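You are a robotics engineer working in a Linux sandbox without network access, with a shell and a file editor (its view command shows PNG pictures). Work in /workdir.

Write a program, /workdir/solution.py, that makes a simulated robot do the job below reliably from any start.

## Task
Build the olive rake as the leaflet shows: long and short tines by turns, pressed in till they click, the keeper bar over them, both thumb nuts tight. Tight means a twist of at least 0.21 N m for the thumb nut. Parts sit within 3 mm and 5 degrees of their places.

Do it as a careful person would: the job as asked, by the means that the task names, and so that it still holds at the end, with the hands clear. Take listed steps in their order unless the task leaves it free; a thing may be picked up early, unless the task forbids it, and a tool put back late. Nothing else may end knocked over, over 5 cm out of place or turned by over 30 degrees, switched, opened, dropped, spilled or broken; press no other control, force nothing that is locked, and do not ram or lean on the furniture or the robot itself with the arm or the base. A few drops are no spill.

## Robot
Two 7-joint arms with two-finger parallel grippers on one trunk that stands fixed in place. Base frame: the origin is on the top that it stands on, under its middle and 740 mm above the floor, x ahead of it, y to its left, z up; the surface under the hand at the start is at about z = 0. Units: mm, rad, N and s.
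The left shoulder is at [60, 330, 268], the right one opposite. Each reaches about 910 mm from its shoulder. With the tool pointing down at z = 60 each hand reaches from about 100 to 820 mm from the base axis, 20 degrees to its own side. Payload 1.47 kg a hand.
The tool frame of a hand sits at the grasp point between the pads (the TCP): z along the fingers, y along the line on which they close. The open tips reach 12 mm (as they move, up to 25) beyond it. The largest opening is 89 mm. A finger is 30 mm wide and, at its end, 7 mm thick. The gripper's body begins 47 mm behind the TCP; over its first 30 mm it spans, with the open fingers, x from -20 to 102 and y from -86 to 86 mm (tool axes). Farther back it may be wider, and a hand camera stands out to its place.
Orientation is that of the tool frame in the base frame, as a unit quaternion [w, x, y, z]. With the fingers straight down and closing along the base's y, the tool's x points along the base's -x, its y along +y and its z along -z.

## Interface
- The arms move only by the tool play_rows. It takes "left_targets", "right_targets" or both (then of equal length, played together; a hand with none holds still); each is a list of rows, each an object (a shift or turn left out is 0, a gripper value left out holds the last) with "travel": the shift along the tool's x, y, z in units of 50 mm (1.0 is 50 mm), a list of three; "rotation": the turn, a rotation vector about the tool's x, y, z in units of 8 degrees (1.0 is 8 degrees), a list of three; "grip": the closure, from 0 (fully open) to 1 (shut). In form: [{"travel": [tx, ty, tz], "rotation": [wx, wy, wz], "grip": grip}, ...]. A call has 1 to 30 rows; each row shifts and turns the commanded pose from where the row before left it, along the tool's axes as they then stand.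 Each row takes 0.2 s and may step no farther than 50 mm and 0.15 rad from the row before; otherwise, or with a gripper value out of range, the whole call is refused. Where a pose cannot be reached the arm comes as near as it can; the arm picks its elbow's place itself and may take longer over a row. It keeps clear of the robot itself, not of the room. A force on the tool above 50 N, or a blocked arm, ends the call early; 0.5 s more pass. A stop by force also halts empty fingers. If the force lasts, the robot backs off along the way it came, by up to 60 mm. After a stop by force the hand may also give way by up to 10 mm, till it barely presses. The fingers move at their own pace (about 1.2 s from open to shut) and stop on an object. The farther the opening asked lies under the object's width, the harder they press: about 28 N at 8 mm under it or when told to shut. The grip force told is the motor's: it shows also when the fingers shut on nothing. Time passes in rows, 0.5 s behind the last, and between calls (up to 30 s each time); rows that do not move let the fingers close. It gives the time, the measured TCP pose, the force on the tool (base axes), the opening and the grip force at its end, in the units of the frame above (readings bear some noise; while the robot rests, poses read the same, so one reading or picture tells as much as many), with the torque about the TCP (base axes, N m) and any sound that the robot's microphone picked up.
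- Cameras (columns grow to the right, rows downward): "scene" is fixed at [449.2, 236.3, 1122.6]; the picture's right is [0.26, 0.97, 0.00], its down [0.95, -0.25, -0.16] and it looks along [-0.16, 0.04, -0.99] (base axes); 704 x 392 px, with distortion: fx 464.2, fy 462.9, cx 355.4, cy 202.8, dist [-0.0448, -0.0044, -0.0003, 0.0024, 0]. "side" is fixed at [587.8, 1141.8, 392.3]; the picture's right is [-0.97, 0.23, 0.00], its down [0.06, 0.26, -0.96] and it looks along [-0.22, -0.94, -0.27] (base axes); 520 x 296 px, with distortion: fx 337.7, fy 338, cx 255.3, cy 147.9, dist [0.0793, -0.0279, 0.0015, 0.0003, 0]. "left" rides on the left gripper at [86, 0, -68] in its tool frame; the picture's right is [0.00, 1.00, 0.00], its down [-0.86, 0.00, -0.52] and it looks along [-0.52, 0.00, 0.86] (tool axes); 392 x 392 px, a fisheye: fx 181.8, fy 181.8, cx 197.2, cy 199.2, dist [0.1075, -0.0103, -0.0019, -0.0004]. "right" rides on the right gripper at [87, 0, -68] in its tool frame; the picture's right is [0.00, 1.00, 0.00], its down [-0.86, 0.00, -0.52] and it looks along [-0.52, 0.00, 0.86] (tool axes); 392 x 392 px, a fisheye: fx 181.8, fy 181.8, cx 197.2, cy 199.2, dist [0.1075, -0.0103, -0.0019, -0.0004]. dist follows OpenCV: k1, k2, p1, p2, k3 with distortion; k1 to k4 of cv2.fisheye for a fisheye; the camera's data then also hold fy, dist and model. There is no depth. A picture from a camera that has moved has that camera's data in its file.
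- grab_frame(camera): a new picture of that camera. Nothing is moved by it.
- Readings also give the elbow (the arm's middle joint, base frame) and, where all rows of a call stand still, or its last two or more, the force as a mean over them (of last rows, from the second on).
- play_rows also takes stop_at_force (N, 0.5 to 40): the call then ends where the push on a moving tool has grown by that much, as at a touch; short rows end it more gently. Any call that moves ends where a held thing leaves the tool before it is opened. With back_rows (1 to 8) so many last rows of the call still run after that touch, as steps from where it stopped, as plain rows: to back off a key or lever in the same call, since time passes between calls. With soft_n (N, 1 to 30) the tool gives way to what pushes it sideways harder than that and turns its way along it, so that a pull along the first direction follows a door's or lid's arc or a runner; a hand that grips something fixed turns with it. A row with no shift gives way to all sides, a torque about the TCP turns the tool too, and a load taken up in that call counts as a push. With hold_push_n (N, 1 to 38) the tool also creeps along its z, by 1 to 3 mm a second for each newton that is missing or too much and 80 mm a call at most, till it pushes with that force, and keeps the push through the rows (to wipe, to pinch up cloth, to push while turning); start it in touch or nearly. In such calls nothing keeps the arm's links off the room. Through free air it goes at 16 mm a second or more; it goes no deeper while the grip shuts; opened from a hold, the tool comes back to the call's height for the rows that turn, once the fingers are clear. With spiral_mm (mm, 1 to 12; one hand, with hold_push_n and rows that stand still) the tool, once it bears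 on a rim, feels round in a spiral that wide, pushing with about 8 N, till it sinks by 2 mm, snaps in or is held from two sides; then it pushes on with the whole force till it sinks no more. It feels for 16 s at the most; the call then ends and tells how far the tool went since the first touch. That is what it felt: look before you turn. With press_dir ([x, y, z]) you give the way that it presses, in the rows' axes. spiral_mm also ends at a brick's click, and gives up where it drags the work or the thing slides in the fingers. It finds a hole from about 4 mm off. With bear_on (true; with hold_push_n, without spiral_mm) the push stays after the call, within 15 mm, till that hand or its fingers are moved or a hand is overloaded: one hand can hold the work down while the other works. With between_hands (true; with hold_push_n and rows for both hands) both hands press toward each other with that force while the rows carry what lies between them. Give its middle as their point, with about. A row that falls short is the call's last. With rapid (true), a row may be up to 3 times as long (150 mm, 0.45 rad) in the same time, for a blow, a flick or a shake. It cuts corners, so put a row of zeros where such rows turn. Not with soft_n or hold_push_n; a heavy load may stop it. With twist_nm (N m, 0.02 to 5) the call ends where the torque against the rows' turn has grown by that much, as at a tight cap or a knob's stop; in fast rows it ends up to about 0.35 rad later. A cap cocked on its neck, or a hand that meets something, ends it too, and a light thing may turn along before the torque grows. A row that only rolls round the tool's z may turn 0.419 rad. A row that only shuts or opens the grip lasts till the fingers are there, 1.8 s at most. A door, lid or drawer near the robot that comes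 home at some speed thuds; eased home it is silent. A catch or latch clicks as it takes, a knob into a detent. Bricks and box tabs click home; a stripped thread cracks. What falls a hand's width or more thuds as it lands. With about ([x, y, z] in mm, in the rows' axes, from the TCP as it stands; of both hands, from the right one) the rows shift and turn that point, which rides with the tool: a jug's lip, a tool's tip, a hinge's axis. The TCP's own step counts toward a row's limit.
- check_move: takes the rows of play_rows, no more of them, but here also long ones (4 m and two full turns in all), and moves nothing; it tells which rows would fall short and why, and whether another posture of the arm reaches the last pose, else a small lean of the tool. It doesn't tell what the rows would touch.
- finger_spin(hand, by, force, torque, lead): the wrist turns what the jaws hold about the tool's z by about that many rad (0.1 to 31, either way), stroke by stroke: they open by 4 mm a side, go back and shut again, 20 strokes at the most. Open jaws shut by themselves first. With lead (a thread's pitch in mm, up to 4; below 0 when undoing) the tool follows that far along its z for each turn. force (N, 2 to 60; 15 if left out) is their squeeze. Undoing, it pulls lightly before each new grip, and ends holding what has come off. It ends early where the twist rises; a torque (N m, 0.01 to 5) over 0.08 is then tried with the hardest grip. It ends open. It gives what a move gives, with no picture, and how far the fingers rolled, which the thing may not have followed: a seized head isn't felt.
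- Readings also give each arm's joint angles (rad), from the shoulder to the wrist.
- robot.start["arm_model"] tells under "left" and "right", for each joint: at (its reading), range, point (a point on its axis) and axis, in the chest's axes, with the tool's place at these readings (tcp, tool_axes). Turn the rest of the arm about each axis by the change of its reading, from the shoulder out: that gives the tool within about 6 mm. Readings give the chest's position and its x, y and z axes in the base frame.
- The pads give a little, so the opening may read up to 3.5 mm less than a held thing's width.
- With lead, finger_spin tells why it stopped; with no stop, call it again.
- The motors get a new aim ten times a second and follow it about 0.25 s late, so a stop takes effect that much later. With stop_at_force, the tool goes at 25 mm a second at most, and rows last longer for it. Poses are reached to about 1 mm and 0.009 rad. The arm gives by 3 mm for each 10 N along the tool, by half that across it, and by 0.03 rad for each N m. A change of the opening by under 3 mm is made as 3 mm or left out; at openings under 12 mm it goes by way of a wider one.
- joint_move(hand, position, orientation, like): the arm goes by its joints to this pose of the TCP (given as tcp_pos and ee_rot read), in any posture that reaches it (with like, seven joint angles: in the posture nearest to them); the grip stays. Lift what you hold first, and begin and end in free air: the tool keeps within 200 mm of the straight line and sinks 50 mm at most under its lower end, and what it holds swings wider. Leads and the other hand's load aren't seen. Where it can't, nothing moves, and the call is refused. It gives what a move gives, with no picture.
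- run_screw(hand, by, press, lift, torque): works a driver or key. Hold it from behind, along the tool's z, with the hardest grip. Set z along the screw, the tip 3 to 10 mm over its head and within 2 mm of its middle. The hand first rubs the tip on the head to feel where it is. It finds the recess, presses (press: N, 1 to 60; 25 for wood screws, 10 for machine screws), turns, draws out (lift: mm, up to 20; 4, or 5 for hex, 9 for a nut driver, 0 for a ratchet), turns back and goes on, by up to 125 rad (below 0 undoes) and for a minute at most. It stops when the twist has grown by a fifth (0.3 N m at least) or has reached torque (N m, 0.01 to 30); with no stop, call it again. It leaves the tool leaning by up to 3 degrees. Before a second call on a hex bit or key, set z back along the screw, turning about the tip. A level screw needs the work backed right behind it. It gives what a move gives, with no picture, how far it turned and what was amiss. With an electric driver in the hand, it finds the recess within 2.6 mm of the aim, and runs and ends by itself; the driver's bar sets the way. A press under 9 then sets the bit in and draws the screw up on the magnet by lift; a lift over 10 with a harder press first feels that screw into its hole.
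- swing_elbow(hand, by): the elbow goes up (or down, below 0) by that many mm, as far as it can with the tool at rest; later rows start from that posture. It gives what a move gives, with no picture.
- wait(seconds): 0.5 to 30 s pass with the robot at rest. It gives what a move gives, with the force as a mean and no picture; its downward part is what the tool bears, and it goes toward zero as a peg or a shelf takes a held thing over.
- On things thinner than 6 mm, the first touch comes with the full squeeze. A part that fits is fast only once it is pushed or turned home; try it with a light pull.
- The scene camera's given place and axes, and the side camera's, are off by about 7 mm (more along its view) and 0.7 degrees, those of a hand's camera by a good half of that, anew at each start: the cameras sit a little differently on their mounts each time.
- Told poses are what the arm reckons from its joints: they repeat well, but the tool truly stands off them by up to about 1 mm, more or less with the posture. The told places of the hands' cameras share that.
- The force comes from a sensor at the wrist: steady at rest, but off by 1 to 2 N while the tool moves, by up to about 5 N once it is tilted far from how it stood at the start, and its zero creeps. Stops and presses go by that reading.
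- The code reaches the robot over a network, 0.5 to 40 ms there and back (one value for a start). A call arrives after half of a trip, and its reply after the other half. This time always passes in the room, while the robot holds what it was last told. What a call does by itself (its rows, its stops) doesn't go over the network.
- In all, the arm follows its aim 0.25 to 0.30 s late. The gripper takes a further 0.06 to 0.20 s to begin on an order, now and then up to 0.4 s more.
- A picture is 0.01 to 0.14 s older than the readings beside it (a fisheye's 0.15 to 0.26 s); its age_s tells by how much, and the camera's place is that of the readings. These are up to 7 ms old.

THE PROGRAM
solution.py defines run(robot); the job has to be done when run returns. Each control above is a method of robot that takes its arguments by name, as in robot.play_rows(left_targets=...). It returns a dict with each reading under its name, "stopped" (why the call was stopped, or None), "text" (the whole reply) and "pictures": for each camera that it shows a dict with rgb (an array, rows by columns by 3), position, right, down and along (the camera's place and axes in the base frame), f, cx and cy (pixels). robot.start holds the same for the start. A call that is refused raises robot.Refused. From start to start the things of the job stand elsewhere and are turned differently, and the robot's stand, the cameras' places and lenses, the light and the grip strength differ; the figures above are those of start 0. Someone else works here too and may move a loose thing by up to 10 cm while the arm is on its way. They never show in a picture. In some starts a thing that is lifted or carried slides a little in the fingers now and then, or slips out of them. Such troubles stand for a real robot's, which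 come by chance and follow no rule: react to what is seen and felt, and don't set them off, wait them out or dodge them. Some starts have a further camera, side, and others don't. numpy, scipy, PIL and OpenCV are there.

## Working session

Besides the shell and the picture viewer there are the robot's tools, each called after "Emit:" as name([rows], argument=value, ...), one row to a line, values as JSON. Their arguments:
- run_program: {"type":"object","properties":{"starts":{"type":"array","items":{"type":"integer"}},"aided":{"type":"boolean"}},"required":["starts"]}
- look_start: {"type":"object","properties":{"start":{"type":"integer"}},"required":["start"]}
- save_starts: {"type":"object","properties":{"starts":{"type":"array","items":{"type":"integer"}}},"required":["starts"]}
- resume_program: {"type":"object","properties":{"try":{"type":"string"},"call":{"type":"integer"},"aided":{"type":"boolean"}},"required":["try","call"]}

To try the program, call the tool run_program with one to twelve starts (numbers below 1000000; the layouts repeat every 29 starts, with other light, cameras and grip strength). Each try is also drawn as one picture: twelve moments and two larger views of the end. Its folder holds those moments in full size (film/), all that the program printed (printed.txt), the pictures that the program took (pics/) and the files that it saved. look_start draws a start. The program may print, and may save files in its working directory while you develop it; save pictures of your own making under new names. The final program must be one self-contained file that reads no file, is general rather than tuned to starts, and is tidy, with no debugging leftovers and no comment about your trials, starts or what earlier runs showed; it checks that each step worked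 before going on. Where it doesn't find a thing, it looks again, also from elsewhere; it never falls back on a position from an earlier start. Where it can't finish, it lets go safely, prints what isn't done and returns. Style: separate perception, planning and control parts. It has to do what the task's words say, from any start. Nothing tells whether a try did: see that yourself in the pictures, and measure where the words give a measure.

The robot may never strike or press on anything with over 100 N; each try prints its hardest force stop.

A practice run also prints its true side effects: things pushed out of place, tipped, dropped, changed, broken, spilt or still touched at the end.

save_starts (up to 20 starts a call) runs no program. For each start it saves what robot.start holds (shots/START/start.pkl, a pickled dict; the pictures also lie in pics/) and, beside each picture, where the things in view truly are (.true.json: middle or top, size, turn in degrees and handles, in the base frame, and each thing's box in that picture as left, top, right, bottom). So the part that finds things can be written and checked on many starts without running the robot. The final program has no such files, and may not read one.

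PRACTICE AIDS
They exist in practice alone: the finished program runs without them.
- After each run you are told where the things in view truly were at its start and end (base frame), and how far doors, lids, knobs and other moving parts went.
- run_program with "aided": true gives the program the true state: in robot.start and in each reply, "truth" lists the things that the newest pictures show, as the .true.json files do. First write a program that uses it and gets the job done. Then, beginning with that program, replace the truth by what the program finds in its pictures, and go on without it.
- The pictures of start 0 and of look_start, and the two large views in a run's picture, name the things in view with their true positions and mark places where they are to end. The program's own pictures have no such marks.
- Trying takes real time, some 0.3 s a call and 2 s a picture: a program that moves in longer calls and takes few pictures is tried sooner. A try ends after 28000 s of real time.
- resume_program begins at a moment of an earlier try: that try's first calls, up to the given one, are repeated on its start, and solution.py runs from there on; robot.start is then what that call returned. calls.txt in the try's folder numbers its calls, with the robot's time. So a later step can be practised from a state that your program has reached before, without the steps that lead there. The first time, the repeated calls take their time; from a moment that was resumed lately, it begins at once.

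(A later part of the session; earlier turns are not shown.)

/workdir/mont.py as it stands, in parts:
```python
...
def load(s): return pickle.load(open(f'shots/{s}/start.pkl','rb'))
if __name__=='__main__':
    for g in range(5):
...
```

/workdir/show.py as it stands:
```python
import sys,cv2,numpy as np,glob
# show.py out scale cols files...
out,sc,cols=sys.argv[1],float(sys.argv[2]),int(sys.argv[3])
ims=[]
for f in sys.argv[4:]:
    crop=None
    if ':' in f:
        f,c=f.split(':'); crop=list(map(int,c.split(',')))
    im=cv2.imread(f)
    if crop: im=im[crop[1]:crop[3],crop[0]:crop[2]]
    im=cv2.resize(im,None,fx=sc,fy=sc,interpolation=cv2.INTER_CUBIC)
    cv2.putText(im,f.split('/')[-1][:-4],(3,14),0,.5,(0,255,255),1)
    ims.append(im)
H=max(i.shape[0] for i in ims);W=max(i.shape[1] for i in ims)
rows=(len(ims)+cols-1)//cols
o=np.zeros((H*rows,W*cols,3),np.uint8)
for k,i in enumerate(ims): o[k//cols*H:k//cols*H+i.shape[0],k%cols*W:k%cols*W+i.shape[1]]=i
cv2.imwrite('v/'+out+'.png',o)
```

View /workdir/v/a.png

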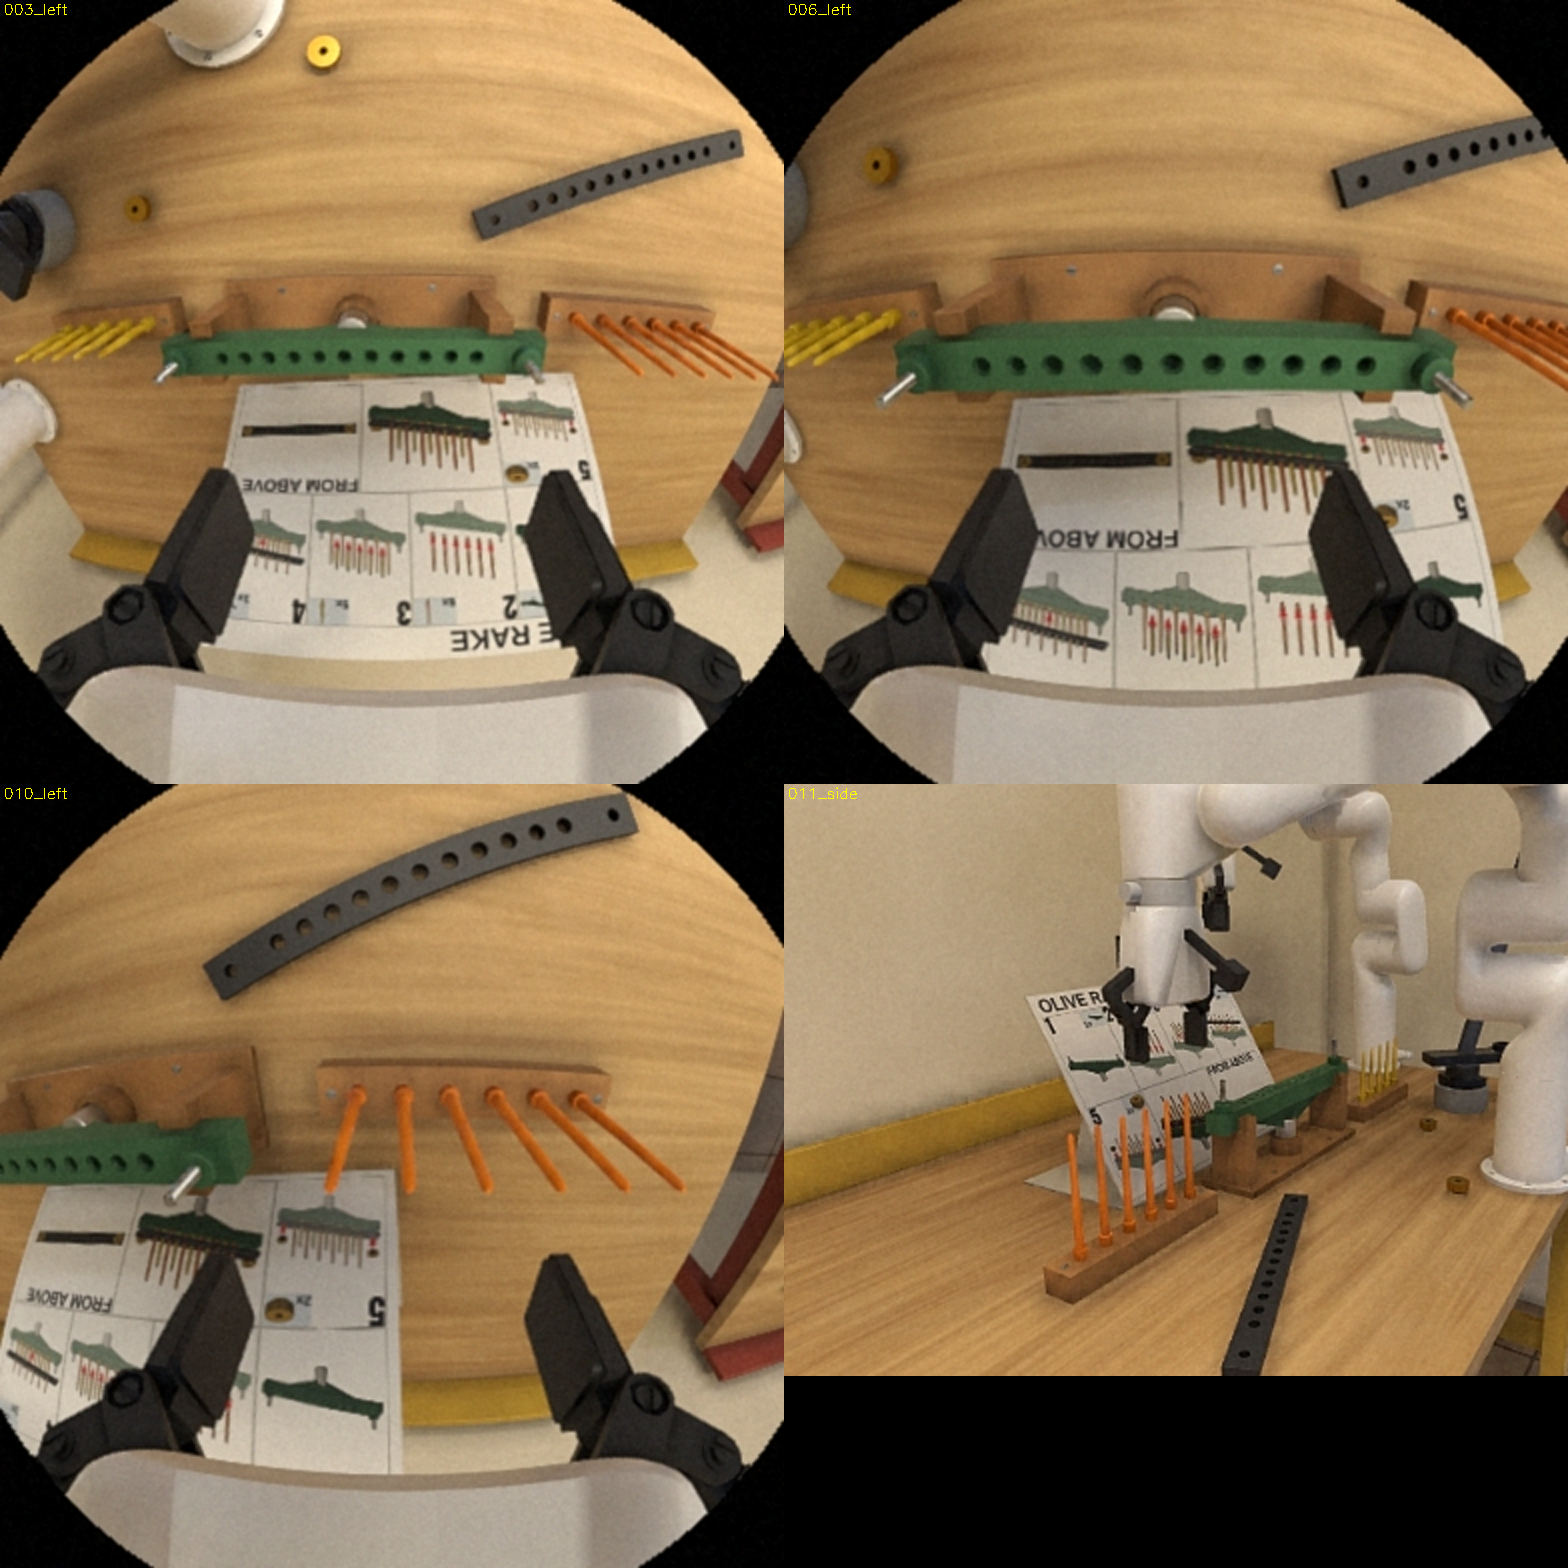

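```bash
cd /workdir; cat > dev.py <<'E'
import numpy as np, time, os, pickle, sys, cv2
from scipy.spatial.transform import Rotation as Rot
np.set_printoptions(precision=2,suppress=True,linewidth=160)
A=np.radians
def V(*a): return np.array(a,float)
def Rq(q): return Rot.from_quat([q[1],q[2],q[3],q[0]]).as_matrix()
def qR(R):
    x,y,z,w=Rot.from_matrix(R).as_quat(); return [w,x,y,z]
def rv(v): return Rot.from_rotvec(v).as_matrix()
def lg(R): return Rot.from_matrix(R).as_rotvec()
def down(yaw,tilt=0,roll=0):
    yaw=A(yaw);c,s=np.cos(yaw),np.sin(yaw)
    return np.array([[c,s,0],[s,-c,0],[0,0,-1.]])@rv([0,A(tilt),0])@rv([A(roll),0,0])
def proj(c,P):
    P=np.asarray(P,float);M=np.array([c['right'],c['down'],c['along']])
    X=(P-np.array(c['position']))@M.T;d=c['dist']
    if c['model']=='fisheye':
        r=np.hypot(X[...,0],X[...,1])+1e-12;t=np.arctan2(r,X[...,2]);t2=t*t
        td=t*(1+t2*(d[0]+t2*(d[1]+t2*(d[2]+t2*d[3]))))
        x,y=X[...,0]*td/r,X[...,1]*td/r
    else:
        a,b=X[...,0]/X[...,2],X[...,1]/X[...,2];r2=a*a+b*b;k=1+r2*(d[0]+r2*(d[1]+r2*d[4]))
        x=a*k+2*d[2]*a*b+d[3]*(r2+2*a*a);y=b*k+d[2]*(r2+2*b*b)+2*d[3]*a*b
    return np.stack([c['f']*x+c['cx'],c['fy']*y+c['cy']],-1)
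def ray(c,uv):
    uv=np.asarray(uv,float);x=(uv[...,0]-c['cx'])/c['f'];y=(uv[...,1]-c['cy'])/c['fy'];d=c['dist']
    if c['model']=='fisheye':
        td=np.hypot(x,y)+1e-12;t=td.copy()
        for _ in range(20):
            t2=t*t;t=td/(1+t2*(d[0]+t2*(d[1]+t2*(d[2]+t2*d[3]))))
        X=np.stack([np.sin(t)*x/td,np.sin(t)*y/td,np.cos(t)],-1)
    else:
        a,b=x,y
        for _ in range(10):
            r2=a*a+b*b;k=1+r2*(d[0]+r2*(d[1]+r2*d[4]))
            a,b=(x-2*d[2]*a*b-d[3]*(r2+2*a*a))/k,(y-d[2]*(r2+2*b*b)-2*d[3]*a*b)/k
        X=np.stack([a,b,np.ones_like(a)],-1);X/=np.linalg.norm(X,axis=-1,keepdims=True)
    return X@np.array([c['right'],c['down'],c['along']])
def warp(c,o,u,v,ur,vr,res):
    U,W=np.meshgrid(np.arange(ur[0],ur[1],res),np.arange(vr[0],vr[1],res))
    uv=proj(c,o+U[...,None]*u+W[...,None]*v).astype(np.float32)
    return cv2.remap(c['rgb'],uv[...,0],uv[...,1],cv2.INTER_CUBIC)
class Bot:
    def __init__(s,robot):
        s.rb=robot;s.r=robot.start;s.log=[];s.cmd={h:s.pose(h) for h in('left','right')}
    def pose(s,h): return np.array(s.r[h+'_tcp_pos']),Rq(s.r[h+'_ee_rot'])
    def rows(s,h,p,R,step=45,ang=.14,grip=None):
        p0,R0=s.cmd[h];w=lg(R0.T@R)
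        n=int(max(1,np.ceil(np.linalg.norm(p-p0)/step),np.ceil(np.linalg.norm(w)/ang)))
        rows=[];Rc=R0
        for i in range(n):
            rows.append(dict(travel=list(Rc.T@(p-p0)/n/50),rotation=list(w/n/A(8))))
            if grip is not None: rows[-1]['grip']=grip
            Rc=Rc@rv(w/n)
        return rows
    def rep(s,h,tag=''):
        r=s.r;p,R=s.pose(h)
        extra=[l for l in r['text'].split('\n') if not l.startswith(('left','right','chest','clock'))]
        print(f"{r['clock']:.1f} {tag} {h} p{p} e{p-s.cmd[h][0]} w{lg(R@s.cmd[h][1].T)*1000} F{r[h+'_wrist_force']} M{r[h+'_moment']} W{r[h+'_width']} G{r[h+'_gripper_force']}",r['stopped'] or '',extra or '')
    def move(s,h,p,R=None,step=45,grip=None,still=0,tag='mv',**kw):
        p=np.array(p,float);R=s.cmd[h][1] if R is None else R
        rows=s.rows(h,p,R,step,grip=grip)+[{'travel':[0,0,0]}]*still
        for i in range(0,len(rows),30):
            s.r=s.rb.play_rows(**{h+'_targets':rows[i:i+30]},**kw)
            if s.r['stopped']: break
        s.cmd[h]=(p,R);s.rep(h,tag)
        if s.r['stopped']: s.cmd[h]=s.pose(h)
        return s.r
    def grip(s,h,g):
        s.r=s.rb.play_rows(**{h+'_targets':[{'grip':g}]});s.rep(h,'grip%.2f'%g)
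    def check(s,h,p,R):
        return s.rb.check_move(**{h+'_targets':s.rows(h,np.array(p,float),R)[:30]})['text']
    def jmove(s,h,p,R,like=None):
        kw={} if like is None else dict(like=list(like))
        try: s.r=s.rb.joint_move(hand=h,position=list(map(float,p)),orientation=qR(R),**kw)
        except s.rb.Refused as e: print('REFUSED',e);return False
        s.cmd[h]=(np.array(p,float),R);s.rep(h,'jm');print('   q',s.r[h+'_joint angles']);return True
    def wait(s,h,t=.5):
        s.r=s.rb.wait(seconds=t);s.rep(h,'wait')
    def pic(s,c,tag=''):
        p=dict(s.rb.grab_frame(camera=c)['pictures'][c]);p['tag']=tag;p['cam']=c
        p['read']={k:v for k,v in s.r.items() if k not in('pictures','text')}
        s.log.append(p);pickle.dump(s.log,open('log.pkl','wb'));return p
E
cat > solution.py <<'E'
import sys; sys.path.insert(0,'/workdir')
from dev import *
def run(robot):
    b=Bot(robot);L='left';Rr='right'
    H=V(382,184,0);u=V(1,1,0)/2**.5;n=V(-1,1,0)/2**.5;Z=V(0,0,1)
    b.move(Rr,V(300,-350,380),down(180));b.wait(Rr);b.wait(Rr)
    b.move(L,H+60*n+Z*330,down(135));b.wait(L);b.wait(L,2)
    b.move(L,H+60*n+Z*330,down(135));b.wait(L)
    for s,d,z,t in[(0,-40,200,30),(-80,-20,190,30),(80,-20,190,30),(150,0,200,0),(150,20,180,-20),(150,60,130,-45),(240,60,110,-45),(300,60,100,-45),(300,50,190,-20),(300,120,200,0)]:
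        if t>0: d=20
        b.move(L,H+u*s+n*d+Z*z,down(135,t*(1 if t<0 else .5)),still=2);b.pic(L)
    b.move(L,V(462,499,200),down(159),still=2);b.pic(L)
    b.move(L,V(462,499,60)+V(40,-15,0),down(159),still=2);b.pic(L)
    b.move(L,V(400,400,300),down(180),still=2);b.pic('scene')
    for p,y,t in [((250,-150,300),-20,-20),((200,-150,200),-40,-30)]:
        print(b.check(Rr,V(*p),down(y,t)))
E
```

```text
(no output)
```

Emit:
run_program(starts=[0])

```text
start 0: the program ran to its end; ended at 35 s after 36 calls; force stops 0; side effects: none; picture: runs/004_start0/film.png
truly, at the start (base frame, mm): keeper bar middle [462.0, 499.0, 6.0], turned -111.0 degrees; long tine middle [661.0, 477.0, 89.0], turned -135.0 degrees; long tine middle [637.0, 453.0, 89.0], turned -135.0 degrees; long tine middle [613.0, 429.0, 89.0], turned -135.0 degrees; long tine middle [589.0, 405.0, 89.0], turned -135.0 degrees; long tine middle [565.0, 381.0, 89.0], turned -135.0 degrees; long tine middle [541.0, 357.0, 89.0], turned -135.0 degrees; short tine middle [204.0, 20.0, 69.0], turned -135.0 degrees; short tine middle [180.0, -4.0, 69.0], turned -135.0 degrees; short tine middle [156.0, -28.0, 69.0], turned -135.0 degrees; short tine middle [132.0, -52.0, 69.0], turned -135.0 degrees; short tine middle [107.0, -76.0, 69.0], turned -135.0 degrees; thumb nut middle [179.0, 355.0, 8.0], turned 128.0 degrees; thumb nut middle [115.0, 111.0, 8.0], turned -156.0 degrees; leaflet middle [547.0, 100.0, 133.0], turned -132.0 degrees; rake head middle [382.0, 184.0, 88.0], turned -135.0 degrees
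truly, at the end (base frame, mm): keeper bar middle [462.0, 499.0, 6.0], turned -111.0 degrees; long tine middle [661.0, 477.0, 89.0], turned -135.0 degrees; long tine middle [637.0, 453.0, 89.0], turned -135.0 degrees; long tine middle [613.0, 429.0, 89.0], turned -135.0 degrees; long tine middle [589.0, 405.0, 89.0], turned -135.0 degrees; long tine middle [565.0, 381.0, 89.0], turned -135.0 degrees; long tine middle [541.0, 357.0, 89.0], turned -135.0 degrees; short tine middle [204.0, 20.0, 69.0], turned -135.0 degrees; short tine middle [180.0, -4.0, 69.0], turned -135.0 degrees; short tine middle [156.0, -28.0, 69.0], turned -135.0 degrees; short tine middle [132.0, -52.0, 69.0], turned -135.0 degrees; short tine middle [107.0, -76.0, 69.0], turned -135.0 degrees; thumb nut middle [179.0, 355.0, 8.0], turned 128.0 degrees; thumb nut middle [115.0, 111.0, 8.0], turned -156.0 degrees; rake head middle [382.0, 184.0, 88.0], turned -135.0 degrees; leaflet middle [547.0, 100.0, 133.0], turned -132.0 degrees
t p[339.3 225.8 329.8] e[-0.27 -0.63 -0.2 ] w[ 1.85 -0.77 -0.49] F[0.0, 0.2, 0.0] M[-0.03, 0.0, -0.01] W88.8 G0.0  
10.8 wait left p[339.3 225.8 329.8] e[-0.27 -0.63 -0.2 ] w[ 1.85 -0.77 -0.49] F[0.2, 0.2, 0.0] M[-0.02, 0.03, 0.0] W88.8 G0.1  
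11.5 mv left p[339.3 225.8 329.8] e[-0.27 -0.63 -0.2 ] w[ 1.85 -0.77 -0.49] F[0.2, 0.2, 0.0] M[-0.03, 0.04, 0.0] W88.8 G0.1  
12.6 wait left p[339.3 225.8 329.8] e[-0.27 -0.63 -0.2 ] w[ 1.85 -0.77 -0.49] F[0.3, 0.2, 0.1] M[-0.04, 0.04, 0.0] W88.8 G0.1  
14.3 mv left p[368.2 198.2 200.1] e[0.34 0.06 0.1 ] w[-1.57  1.52 -0.79] F[0.6, -0.6, 0.3] M[0.08, 0.09, 0.0] W88.8 G0.1  
15.7 mv left p[311.  141.9 190. ] e[-0.29  0.33  0.  ] w[0.5  0.67 0.8 ] F[0.4, -0.5, 0.2] M[0.07, 0.05, 0.0] W88.8 G0.0  
17.5 mv left p[424.9 254.3 189.9] e[ 0.47 -0.41 -0.1 ] w[0.5  0.67 0.8 ] F[0.1, -0.8, 0.5] M[0.1, 0.0, -0.02] W88.8 G0.0  
18.9 mv left p[488.3 290.3 200. ] e[0.23 0.23 0.  ] w[ 3.38  2.93 -0.49] F[0.0, 0.2, 0.4] M[-0.03, -0.01, 0.0] W88.8 G0.0  
20.6 mv left p[473.9 304.  180.4] e[-0.02 -0.21  0.4 ] w[-1.68  3.8  -0.81] F[0.1, 0.9, -0.4] M[-0.15, -0.01, -0.04] W88.8 G0.0  
22.3 mv left p[446.  332.3 130.3] e[ 0.36 -0.19  0.3 ] w[-2.11  1.52 -2.41] F[-0.5, 0.7, -1.6] M[-0.22, -0.17, -0.02] W88.8 G0.1  
23.9 mv left p[509.4 396.4 110.1] e[0.12 0.27 0.1 ] w[-1.4   1.23 -4.12] F[-0.4, 1.0, -1.2] M[-0.22, -0.14, -0.05] W88.8 G0.1  
25.4 mv left p[552.5 439.2 100.3] e[0.79 0.64 0.3 ] w[-1.4   1.23 -4.12] F[-0.2, 0.7, -1.6] M[-0.21, -0.15, -0.04] W88.8 G0.0  
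27.2 mv left p[558.8 431.7 191.2] e[0.02 0.21 1.2 ] w[ 4.09 -2.85  0.74] F[-0.3, 1.1, -0.6] M[-0.18, -0.07, -0.04] W88.8 G0.0  
28.8 mv left p[509.  480.9 200.8] e[-0.28 -0.08  0.8 ] w[ 1.85 -0.77 -0.49] F[0.2, 0.5, 0.0] M[-0.07, 0.03, 0.0] W88.8 G0.1  
30.4 mv left p[462.  498.6 200.2] e[ 0.  -0.4  0.2] w[ 3.93 -0.73  2.34] F[0.7, 0.1, -0.2] M[0.0, 0.1, 0.0] W88.8 G0.1  
32.2 mv left p[501.7 483.8  60.1] e[-0.3 -0.2  0.1] w[ 3.93 -0.73  0.37] F[0.3, 0.2, 0.0] M[-0.04, 0.04, 0.0] W88.8 G0.1  
34.6 mv left p[399.7 399.8 300.1] e[-0.3 -0.2  0.1] w[ 2.  2. -4.] F[0.2, 0.1, 0.0] M[-0.01, 0.03, 0.0] W88.8 G0.0  
right hand would fall short: row 17, 18, 19, 20 (row 17: joint 2, 7 at its end (1 is at the shoulder); short by 9.0 mm and 0.122 rad; another posture of the arm reaches the last pose)
right hand would fall short: row 13, 14, 15, 16, 17, 18 (row 13: joint 2, 7 at its end (1 is at the shoulder); short by 15.0 mm and 0.122 rad; another posture of the arm reaches the last pose)
```

```bash
cd /workdir; P=runs/004_start0/pics; ls $P | grep left.png; python3 show.py a 1.33 3 $(ls $P/*left.png | tail -12)
```

```text
000_left.png
012_left.png
014_left.png
017_left.png
019_left.png
021_left.png
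023_left.png
026_left.png
028_left.png
030_left.png
032_left.png
035_left.png
037_left.png
```

View /workdir/v/a.png

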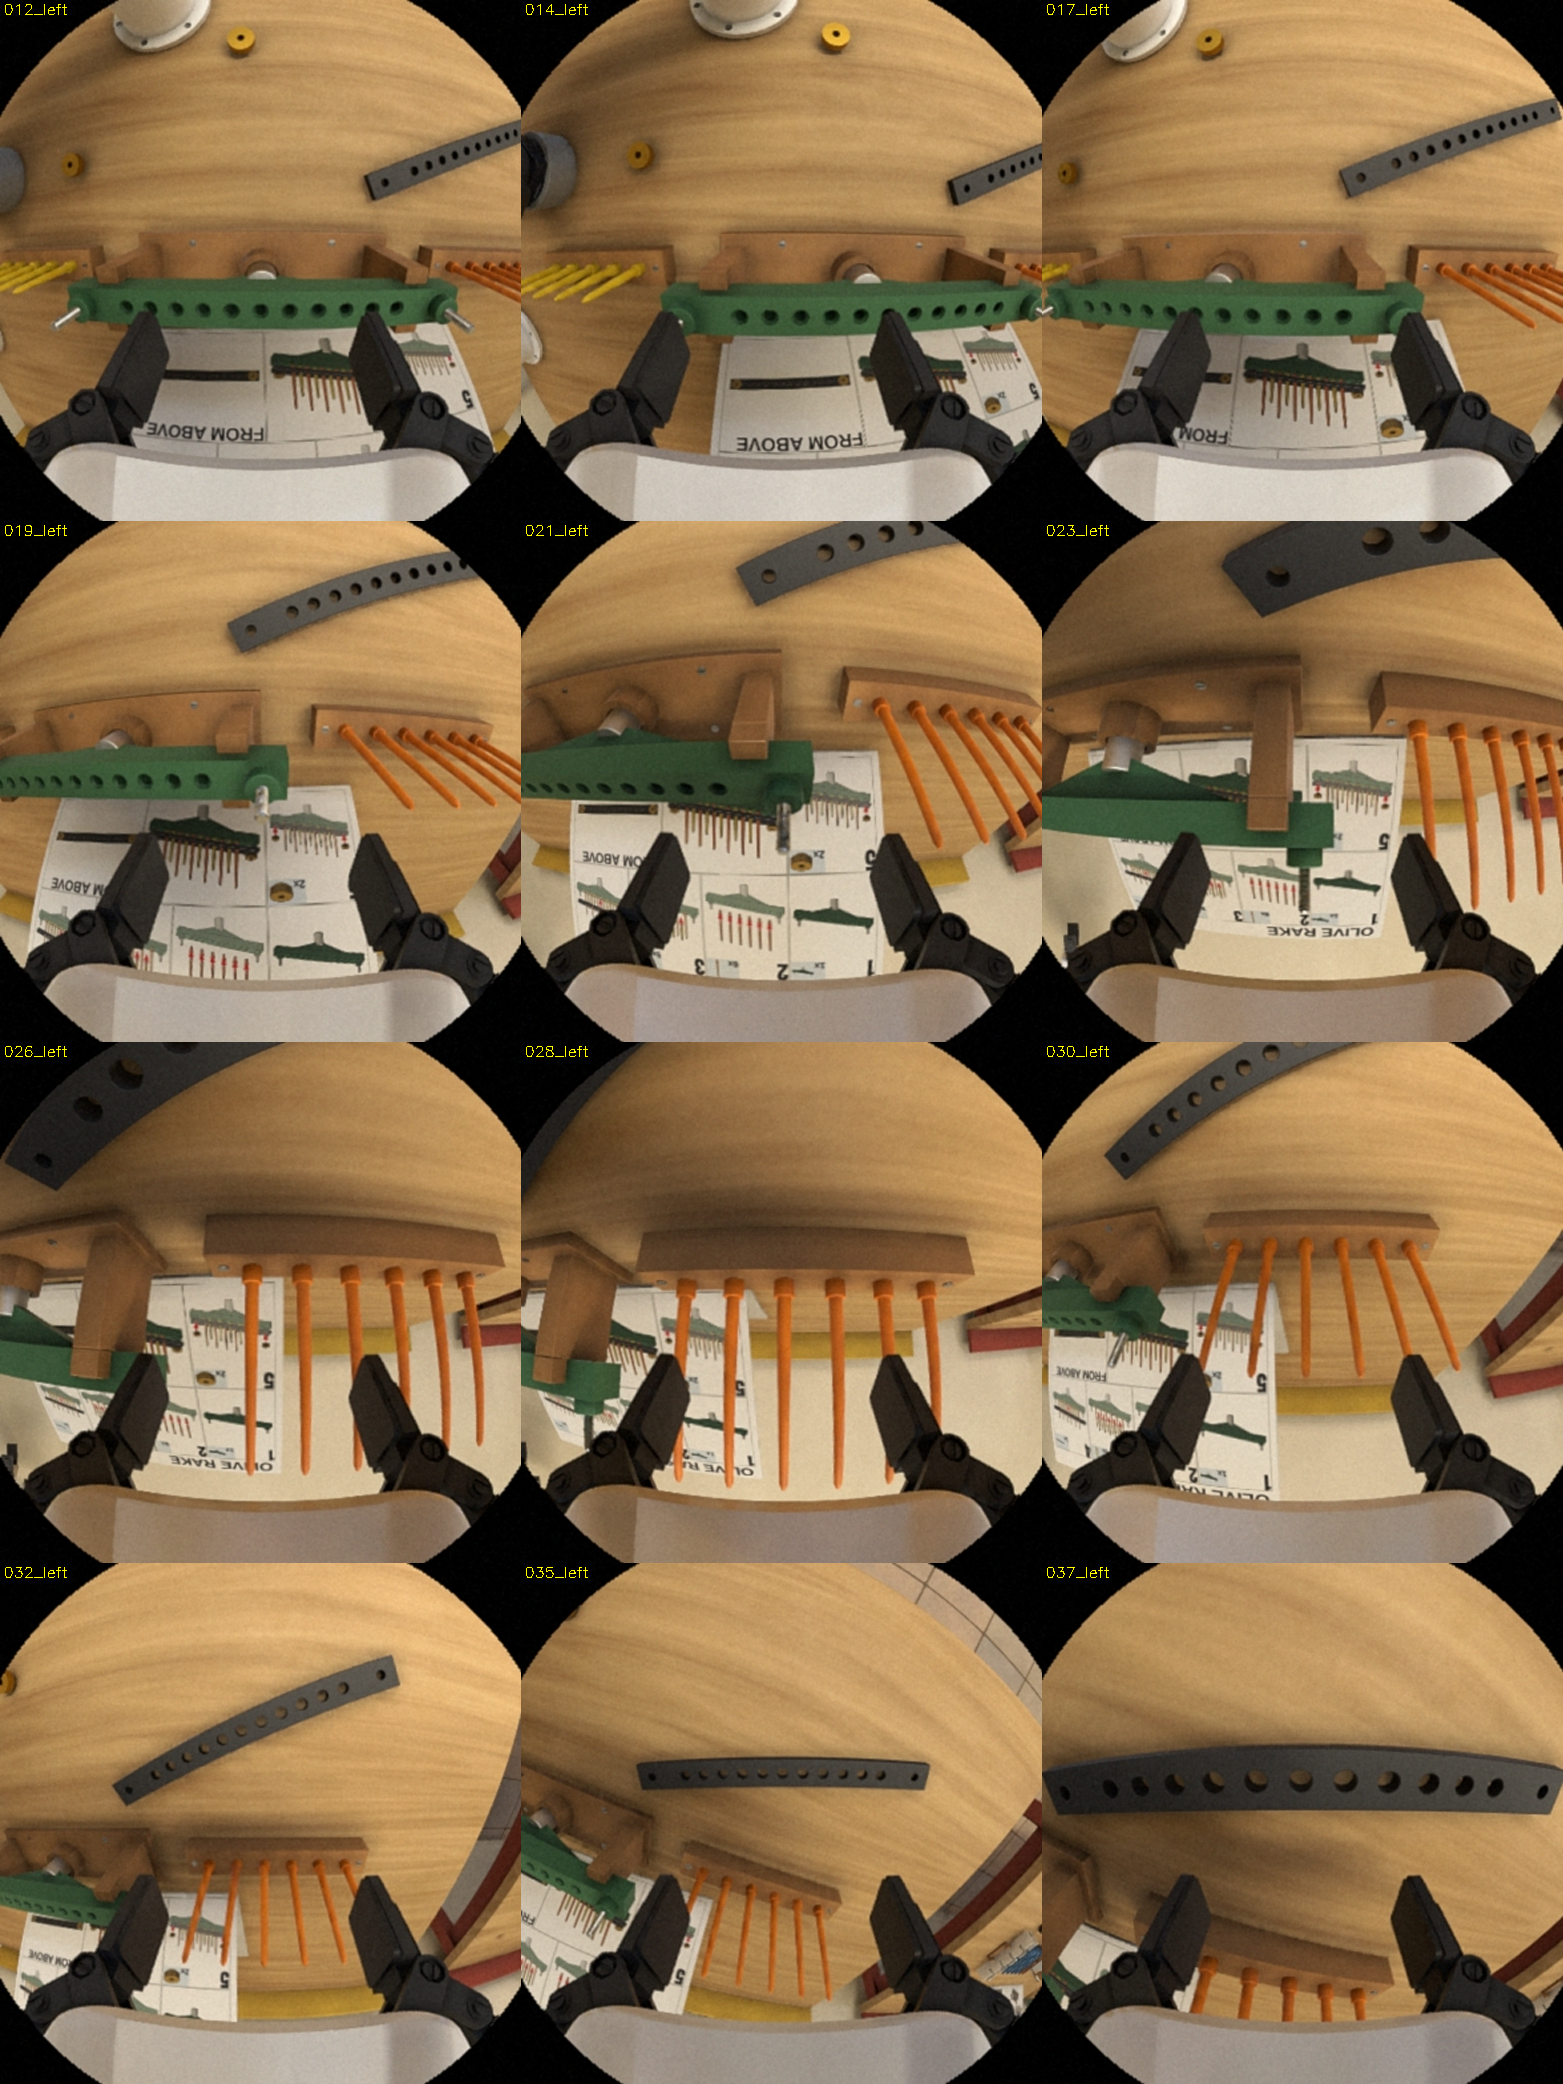

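```bash
cd /workdir; cat > m1.py <<'E'
from dev import *
L=pickle.load(open('runs/004_start0/log.pkl','rb'))
H=V(382,184,0);u=V(1,1,0)/2**.5;n=V(-1,1,0)/2**.5;Z=V(0,0,1)
def grid(im,ur,vr,res,st=10):
    im=im[:,:,::-1].copy()
    for x in range(int(np.ceil(ur[0]/st))*st,int(ur[1]),st):
        X=int((x-ur[0])/res);cv2.line(im,(X,0),(X,8),(255,255,0),1)
        if x%20==0: cv2.putText(im,str(x),(X-8,20),0,.35,(255,255,0),1)
    for y in range(int(np.ceil(vr[0]/st))*st,int(vr[1]),st):
        Y=int((y-vr[0])/res);cv2.line(im,(0,Y),(8,Y),(255,255,0),1);cv2.putText(im,str(abs(y)),(10,Y+4),0,.35,(255,255,0),1)
    return im
if __name__=='__main__':
    for c in L[:3]:
        M=np.array([c['right'],c['down'],c['along']]).T;R=Rq(c['read']['left_ee_rot']);print(R.T@(c['position']-c['read']['left_tcp_pos']),(R.T@M).round(4).tolist())
    a=grid(warp(L[5],H,u,-Z,(80,430),(-180,0),.25),(80,430),(-180,0),.25)
    b=grid(warp(L[7],H,u,-Z,(80,430),(-180,0),.25),(80,430),(-180,0),.25)
    c=grid(warp(L[0],H+Z*120,u,-n,(-175,175),(-25,25),.25),(-175,175),(-25,25),.25)
    ub=V(np.cos(A(69)),np.sin(A(69)),0);nb=np.cross(Z,ub)
    d=grid(warp(L[11],V(462,499,12),ub,-nb,(-175,175),(-25,25),.25),(-175,175),(-25,25),.25)
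    cv2.imwrite('v/a.png',np.vstack([a,b,c,d]))
E
python3 m1.py
```

```text
[ 87.13  -0.32 -67.55] [[0.0009, -0.8561, -0.5166], [1.0, 0.0023, -0.0022], [0.003, -0.5167, 0.8562]]
[ 87.21  -0.45 -67.57] [[-0.0004, -0.8561, -0.5169], [1.0001, 0.0001, -0.0008], [0.0007, -0.5169, 0.8561]]
[ 87.09  -0.1  -67.4 ] [[-0.0001, -0.8559, -0.5173], [1.0, 0.0005, -0.0011], [0.0011, -0.5172, 0.8559]]
```

View /workdir/v/a.png

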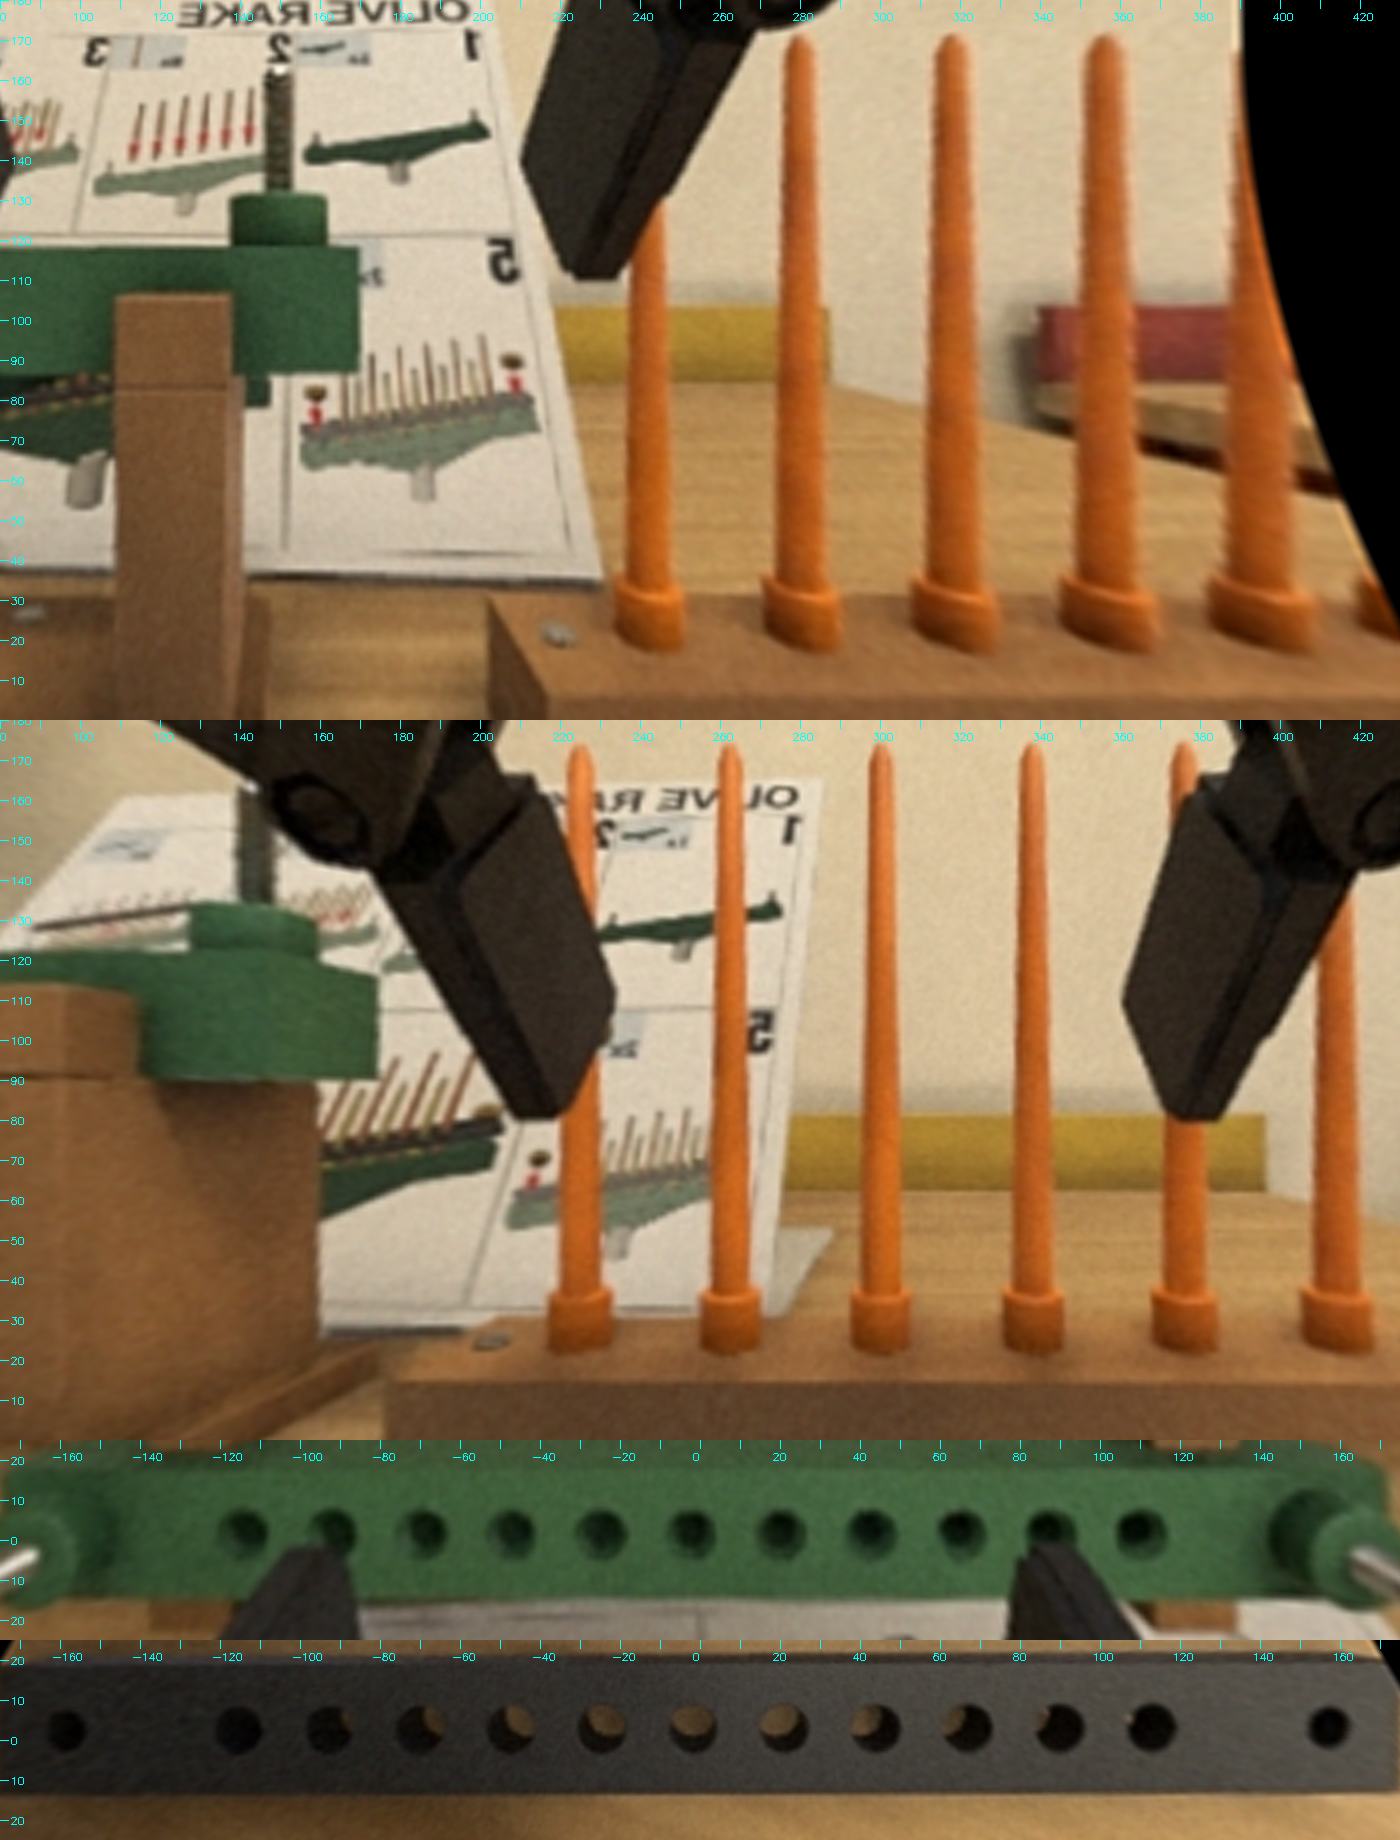

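```bash
cd /workdir; cat >> dev.py <<'E'
def gw(w): return float(np.clip(1-w/88.9,0,1))
E
cat > solution.py <<'E'
import sys; sys.path.insert(0,'/workdir')
from dev import *
def run(robot):
    b=Bot(robot);L='left';Rr='right'
    H=V(381.8,183.8,0);u=V(1,1,0)/2**.5;n=V(-1,1,0)/2**.5;Z=V(0,0,1)
    b.move(Rr,V(300,-350,380),down(180))
    for g in (.2,.4,.6,.7,.8,.9,1,.75): b.grip(L,g)
    T=H+u*235+n*10
    b.move(L,T+Z*230,down(225),still=2);b.pic(L)
    b.move(L,T+Z*160,still=2,stop_at_force=5);b.pic(L)
    b.grip(L,1);b.wait(L);b.pic(L)
    b.move(L,T+Z*200,still=2,step=10);b.pic(L)
    b.move(L,T+Z*330,still=2);b.pic(L)
    P=H+u*110
    b.move(L,P+Z*330,still=2);b.pic(L)
    b.move(L,P+Z*275,still=2);b.pic(L)
    b.move(L,P+Z*240,step=2,stop_at_force=4);b.wait(L);b.pic(L)
    for i in range(12):
        b.move(L,b.cmd[L][0]-Z*1.0,still=2)
        if abs(b.r['left_wrist_force'][2])>35: break
    b.pic(L);b.pic('side')
    b.grip(L,.75)
    b.move(L,P+Z*330,still=2);b.pic(L);b.pic('side')
E
```

```text
(no output)
```

Emit:
run_program(starts=[0])

```text
start 0: the program ran to its end; ended at 50 s after 45 calls; force stops 0; side effects: none; picture: runs/005_start0/film.png
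truly, at the start (base frame, mm): keeper bar middle [462.0, 499.0, 6.0], turned -111.0 degrees; long tine middle [661.0, 477.0, 89.0], turned -135.0 degrees; long tine middle [637.0, 453.0, 89.0], turned -135.0 degrees; long tine middle [613.0, 429.0, 89.0], turned -135.0 degrees; long tine middle [589.0, 405.0, 89.0], turned -135.0 degrees; long tine middle [565.0, 381.0, 89.0], turned -135.0 degrees; long tine middle [541.0, 357.0, 89.0], turned -135.0 degrees; short tine middle [204.0, 20.0, 69.0], turned -135.0 degrees; short tine middle [180.0, -4.0, 69.0], turned -135.0 degrees; short tine middle [156.0, -28.0, 69.0], turned -135.0 degrees; short tine middle [132.0, -52.0, 69.0], turned -135.0 degrees; short tine middle [107.0, -76.0, 69.0], turned -135.0 degrees; thumb nut middle [179.0, 355.0, 8.0], turned 128.0 degrees; thumb nut middle [115.0, 111.0, 8.0], turned -156.0 degrees; leaflet middle [547.0, 100.0, 133.0], turned -132.0 degrees; rake head middle [382.0, 184.0, 88.0], turned -135.0 degrees
truly, at the end (base frame, mm): keeper bar middle [462.0, 499.0, 6.0], turned -111.0 degrees; long tine middle [661.0, 477.0, 89.0], turned -135.0 degrees; long tine middle [637.0, 453.0, 89.0], turned -135.0 degrees; long tine middle [613.0, 429.0, 89.0], turned -135.0 degrees; long tine middle [589.0, 405.0, 89.0], turned -135.0 degrees; long tine middle [565.0, 381.0, 89.0], turned -135.0 degrees; long tine middle [460.0, 261.0, 177.0], turned -135.0 degrees; short tine middle [204.0, 20.0, 69.0], turned -135.0 degrees; short tine middle [180.0, -4.0, 69.0], turned -135.0 degrees; short tine middle [156.0, -28.0, 69.0], turned -135.0 degrees; short tine middle [132.0, -52.0, 69.0], turned -135.0 degrees; short tine middle [107.0, -76.0, 69.0], turned -135.0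 degrees; thumb nut middle [179.0, 355.0, 8.0], turned 128.0 degrees; thumb nut middle [115.0, 111.0, 8.0], turned -156.0 degrees; rake head middle [382.0, 184.0, 88.0], turned -135.0 degrees; leaflet middle [547.0, 100.0, 133.0], turned -132.0 degrees
.36] F[0.3, 0.1, -0.1] M[-0.02, 0.05, 0.0] W6.3 G27.1  
27.4 mv left p[459.5 261.6 274.7] e[-0.08  0.02 -0.3 ] w[-0.77  1.85 -1.36] F[0.2, 0.5, 0.1] M[-0.08, 0.03, 0.0] W6.3 G26.6  
31.2 mv left p[459.1 261.6 249.3] e[-0.48  0.02  9.3 ] w[-0.77  1.85 -1.36] F[0.4, 0.5, 0.8] M[-0.03, 0.05, 0.0] W6.3 G26.6 stopped in row 16 (left hand): the force on the tool changed by as much as was asked; the commanded pose now lies on the row's line, as far along as the tool got ["stopped in row 16 (left hand): the force on the tool changed by as much as was asked; the commanded pose now lies on the row's line, as far along as the tool got"]
32.2 wait left p[459.1 261.6 249.3] e[0. 0. 0.] w[0. 0. 0.] F[0.2, 0.5, 0.5] M[-0.05, 0.03, 0.0] W6.3 G27.1  
33.4 mv left p[459.1 261.5 249.2] e[ 0.  -0.1  0.9] w[0. 0. 0.] F[0.2, 0.4, 2.6] M[-0.05, 0.05, 0.0] W6.3 G27.0  
34.6 mv left p[459.2 261.5 249.2] e[ 0.1 -0.1  1.9] w[-1.08 -2.61  0.  ] F[0.0, 0.6, 4.6] M[-0.08, 0.04, 0.0] W6.3 G27.3  
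35.8 mv left p[459.3 261.3 249.1] e[ 0.2 -0.3  2.8] w[-1.08 -2.61  0.  ] F[0.0, 0.4, 6.1] M[-0.05, 0.1, -0.01] W6.3 G26.9  
36.9 mv left p[459.5 261.1 249.1] e[ 0.4 -0.5  3.8] w[-0.32 -4.46  0.  ] F[0.0, 0.6, 7.9] M[-0.06, 0.08, 0.0] W6.3 G26.7  
38.1 mv left p[459.8 260.7 248.9] e[ 0.7 -0.9  4.6] w[ 1.53 -3.7  -2.61] F[-0.1, 0.6, 10.1] M[-0.03, 0.1, 0.0] W6.3 G27.1  
39.3 mv left p[459.8 261.  248.8] e[ 0.7 -0.6  5.5] w[ 0.44 -6.31 -2.61] F[-0.4, 0.7, 12.1] M[-0.07, 0.06, 0.0] W6.3 G26.9  
40.4 mv left p[460.1 260.7 248.7] e[ 1.  -0.9  6.4] w[ 0.44 -6.31 -2.61] F[-0.5, 0.8, 14.0] M[-0.07, 0.07, 0.0] W6.3 G26.8  
41.6 mv left p[459.6 261.6 247.8] e[0.5 0.  6.5] w[ 0.44 -6.31  0.  ] F[-1.6, 1.6, 14.1] M[-0.04, 0.05, -0.01] W6.3 G27.4  ['heard: snap']
42.8 mv left p[459.6 261.6 247.8] e[0.5 0.  7.5] w[ 1.21 -8.16  0.  ] F[-2.2, 1.5, 16.1] M[-0.03, 0.06, 0.0] W6.3 G26.9  
44.0 mv left p[459.6 261.5 247.8] e[ 0.5 -0.1  8.5] w[ 1.21 -8.16 -2.61] F[-2.8, 1.4, 17.8] M[-0.02, 0.06, 0.0] W6.3 G26.9  
45.1 mv left p[459.5 261.4 247.8] e[ 0.4 -0.2  9.5] w[ 3.82 -9.25 -1.85] F[-3.0, 1.6, 19.9] M[-0.02, 0.09, 0.0] W6.3 G27.4  
46.3 mv left p[459.5 261.3 247.8] e[ 0.4 -0.3 10.5] w[  2.74 -11.86  -1.85] F[-3.4, 1.6, 21.9] M[-0.01, 0.07, -0.01] W6.3 G27.4  
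48.0 grip0.75 left p[459.6 261.2 247.7] e[ 0.5 -0.4 10.4] w[  4.59 -11.1   -1.85] F[0.1, 0.4, 0.0] M[-0.06, 0.01, 0.0] W22.1 G0.1  
49.5 mv left p[459.1 261.4 330. ] e[-0.48 -0.18  0.  ] w[ 5.23 -2.17 -1.85] F[0.2, 0.0, -0.4] M[0.0, 0.04, 0.0] W22.1 G0.0
```

```bash
cd /workdir; head -18 runs/005_start0/printed.txt | cut -c1-200; P=runs/005_start0/pics; python3 show.py a 1.33 3 $(ls $P/*left.png | tail -9) $P/0[4-9]*side.png
```

```text
3.4 mv right p[ 300.2 -350.2  379.9] e[ 0.2 -0.2 -0.1] w[0. 0. 0.] F[-0.1, 0.1, 0.1] M[-0.02, -0.02, 0.0] W88.8 G0.1  
4.5 grip0.20 left p[356.  394.  417.7] e[ 0.  -0.1  0. ] w[0. 0. 0.] F[0.1, -0.2, -0.1] M[0.02, 0.02, 0.0] W70.8 G0.0  
5.7 grip0.40 left p[356.  394.  417.6] e[ 0.  -0.1 -0.1] w[0. 0. 0.] F[0.1, -0.2, -0.1] M[0.03, 0.01, 0.0] W52.7 G0.1  
6.9 grip0.60 left p[356.  394.  417.6] e[ 0.  -0.1 -0.1] w[0. 0. 0.] F[0.0, -0.1, 0.0] M[0.01, 0.0, 0.0] W35.9 G0.0  
8.1 grip0.70 left p[356.  394.  417.6] e[ 0.  -0.1 -0.1] w[0. 0. 0.] F[0.2, -0.2, 0.1] M[0.02, 0.04, 0.0] W26.9 G0.1  
9.0 grip0.80 left p[356.  394.  417.5] e[ 0.  -0.1 -0.2] w[0. 0. 0.] F[0.1, 0.0, 0.0] M[0.01, 0.01, 0.0] W18.1 G0.0  
10.0 grip0.90 left p[356.  394.  417.5] e[ 0.  -0.1 -0.2] w[0. 0. 0.] F[0.1, -0.1, 0.0] M[0.01, 0.01, 0.0] W8.0 G0.1  
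11.2 grip1.00 left p[356.  393.9 417.4] e[ 0.  -0.2 -0.3] w[0. 0. 0.] F[0.2, 0.0, 0.1] M[-0.01, 0.02, 0.0] W0.0 G22.6  
12.5 grip0.75 left p[356.1 393.9 417.4] e[ 0.1 -0.2 -0.3] w[0. 0. 0.] F[0.0, 0.0, 0.0] M[0.01, 0.0, 0.0] W22.1 G0.1  
14.7 mv left p[541.5 356.4 229.8] e[ 0.6  -0.64 -0.2 ] w[-0.77  1.85 -1.36] F[0.0, -0.1, 0.3] M[0.02, 0.0, 0.0] W22.1 G0.1  
18.5 mv left p[541.  357.2 160. ] e[0.1  0.16 0.  ] w[-0.77  1.85 -1.36] F[0.3, 0.2, 0.2] M[-0.03, 0.04, 0.0] W22.1 G0.0  
19.9 grip1.00 left p[541.  357.2 159.9] e[ 0.1   0.16 -0.1 ] w[-0.77  1.85 -1.36] F[0.3, 0.0, 0.2] M[-0.01, 0.04, 0.0] W6.3 G27.4  
20.9 wait left p[541.  357.2 160. ] e[0.1  0.16 0.  ] w[-0.77  1.85 -1.36] F[0.2, 0.0, 0.3] M[0.0, 0.03, 0.0] W6.3 G27.3  
22.8 mv left p[540.9 357.  200.3] e[ 0.   -0.04  0.3 ] w[-0.77  1.85 -1.36] F[0.2, 0.4, -0.3] M[-0.07, 0.02, 0.0] W6.3 G27.0  
24.4 mv left p[540.9 357.  329.9] e[ 0.   -0.04 -0.1 ] w[-0.77  1.85 -1.36] F[0.3, 0.2, -0.1] M[-0.04, 0.04, 0.0] W6.3 G27.2  
26.0 mv left p[459.3 261.4 329.6] e[-0.28 -0.18 -0.4 ] w[-0.77  1.85 -1.36] F[0.3, 0.1, -0.1] M[-0.02, 0.05, 0.0] W6.3 G27.1  
27.4 mv left p[459.5 261.6 274.7] e[-0.08  0.02 -0.3 ] w[-0.77  1.85 -1.36] F[0.2, 0.5, 0.1] M[-0.08, 0.03, 0.0] W6.3 G26.6  
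31.2 mv left p[459.1 261.6 249.3] e[-0.48  0.02  9.3 ] w[-0.77  1.85 -1.36] F[0.4, 0.5, 0.8] M[-0.03, 0.05, 0.0] W6.3 G26.6 stopped in row 16 (left hand): the force on the tool changed by as much as w
```

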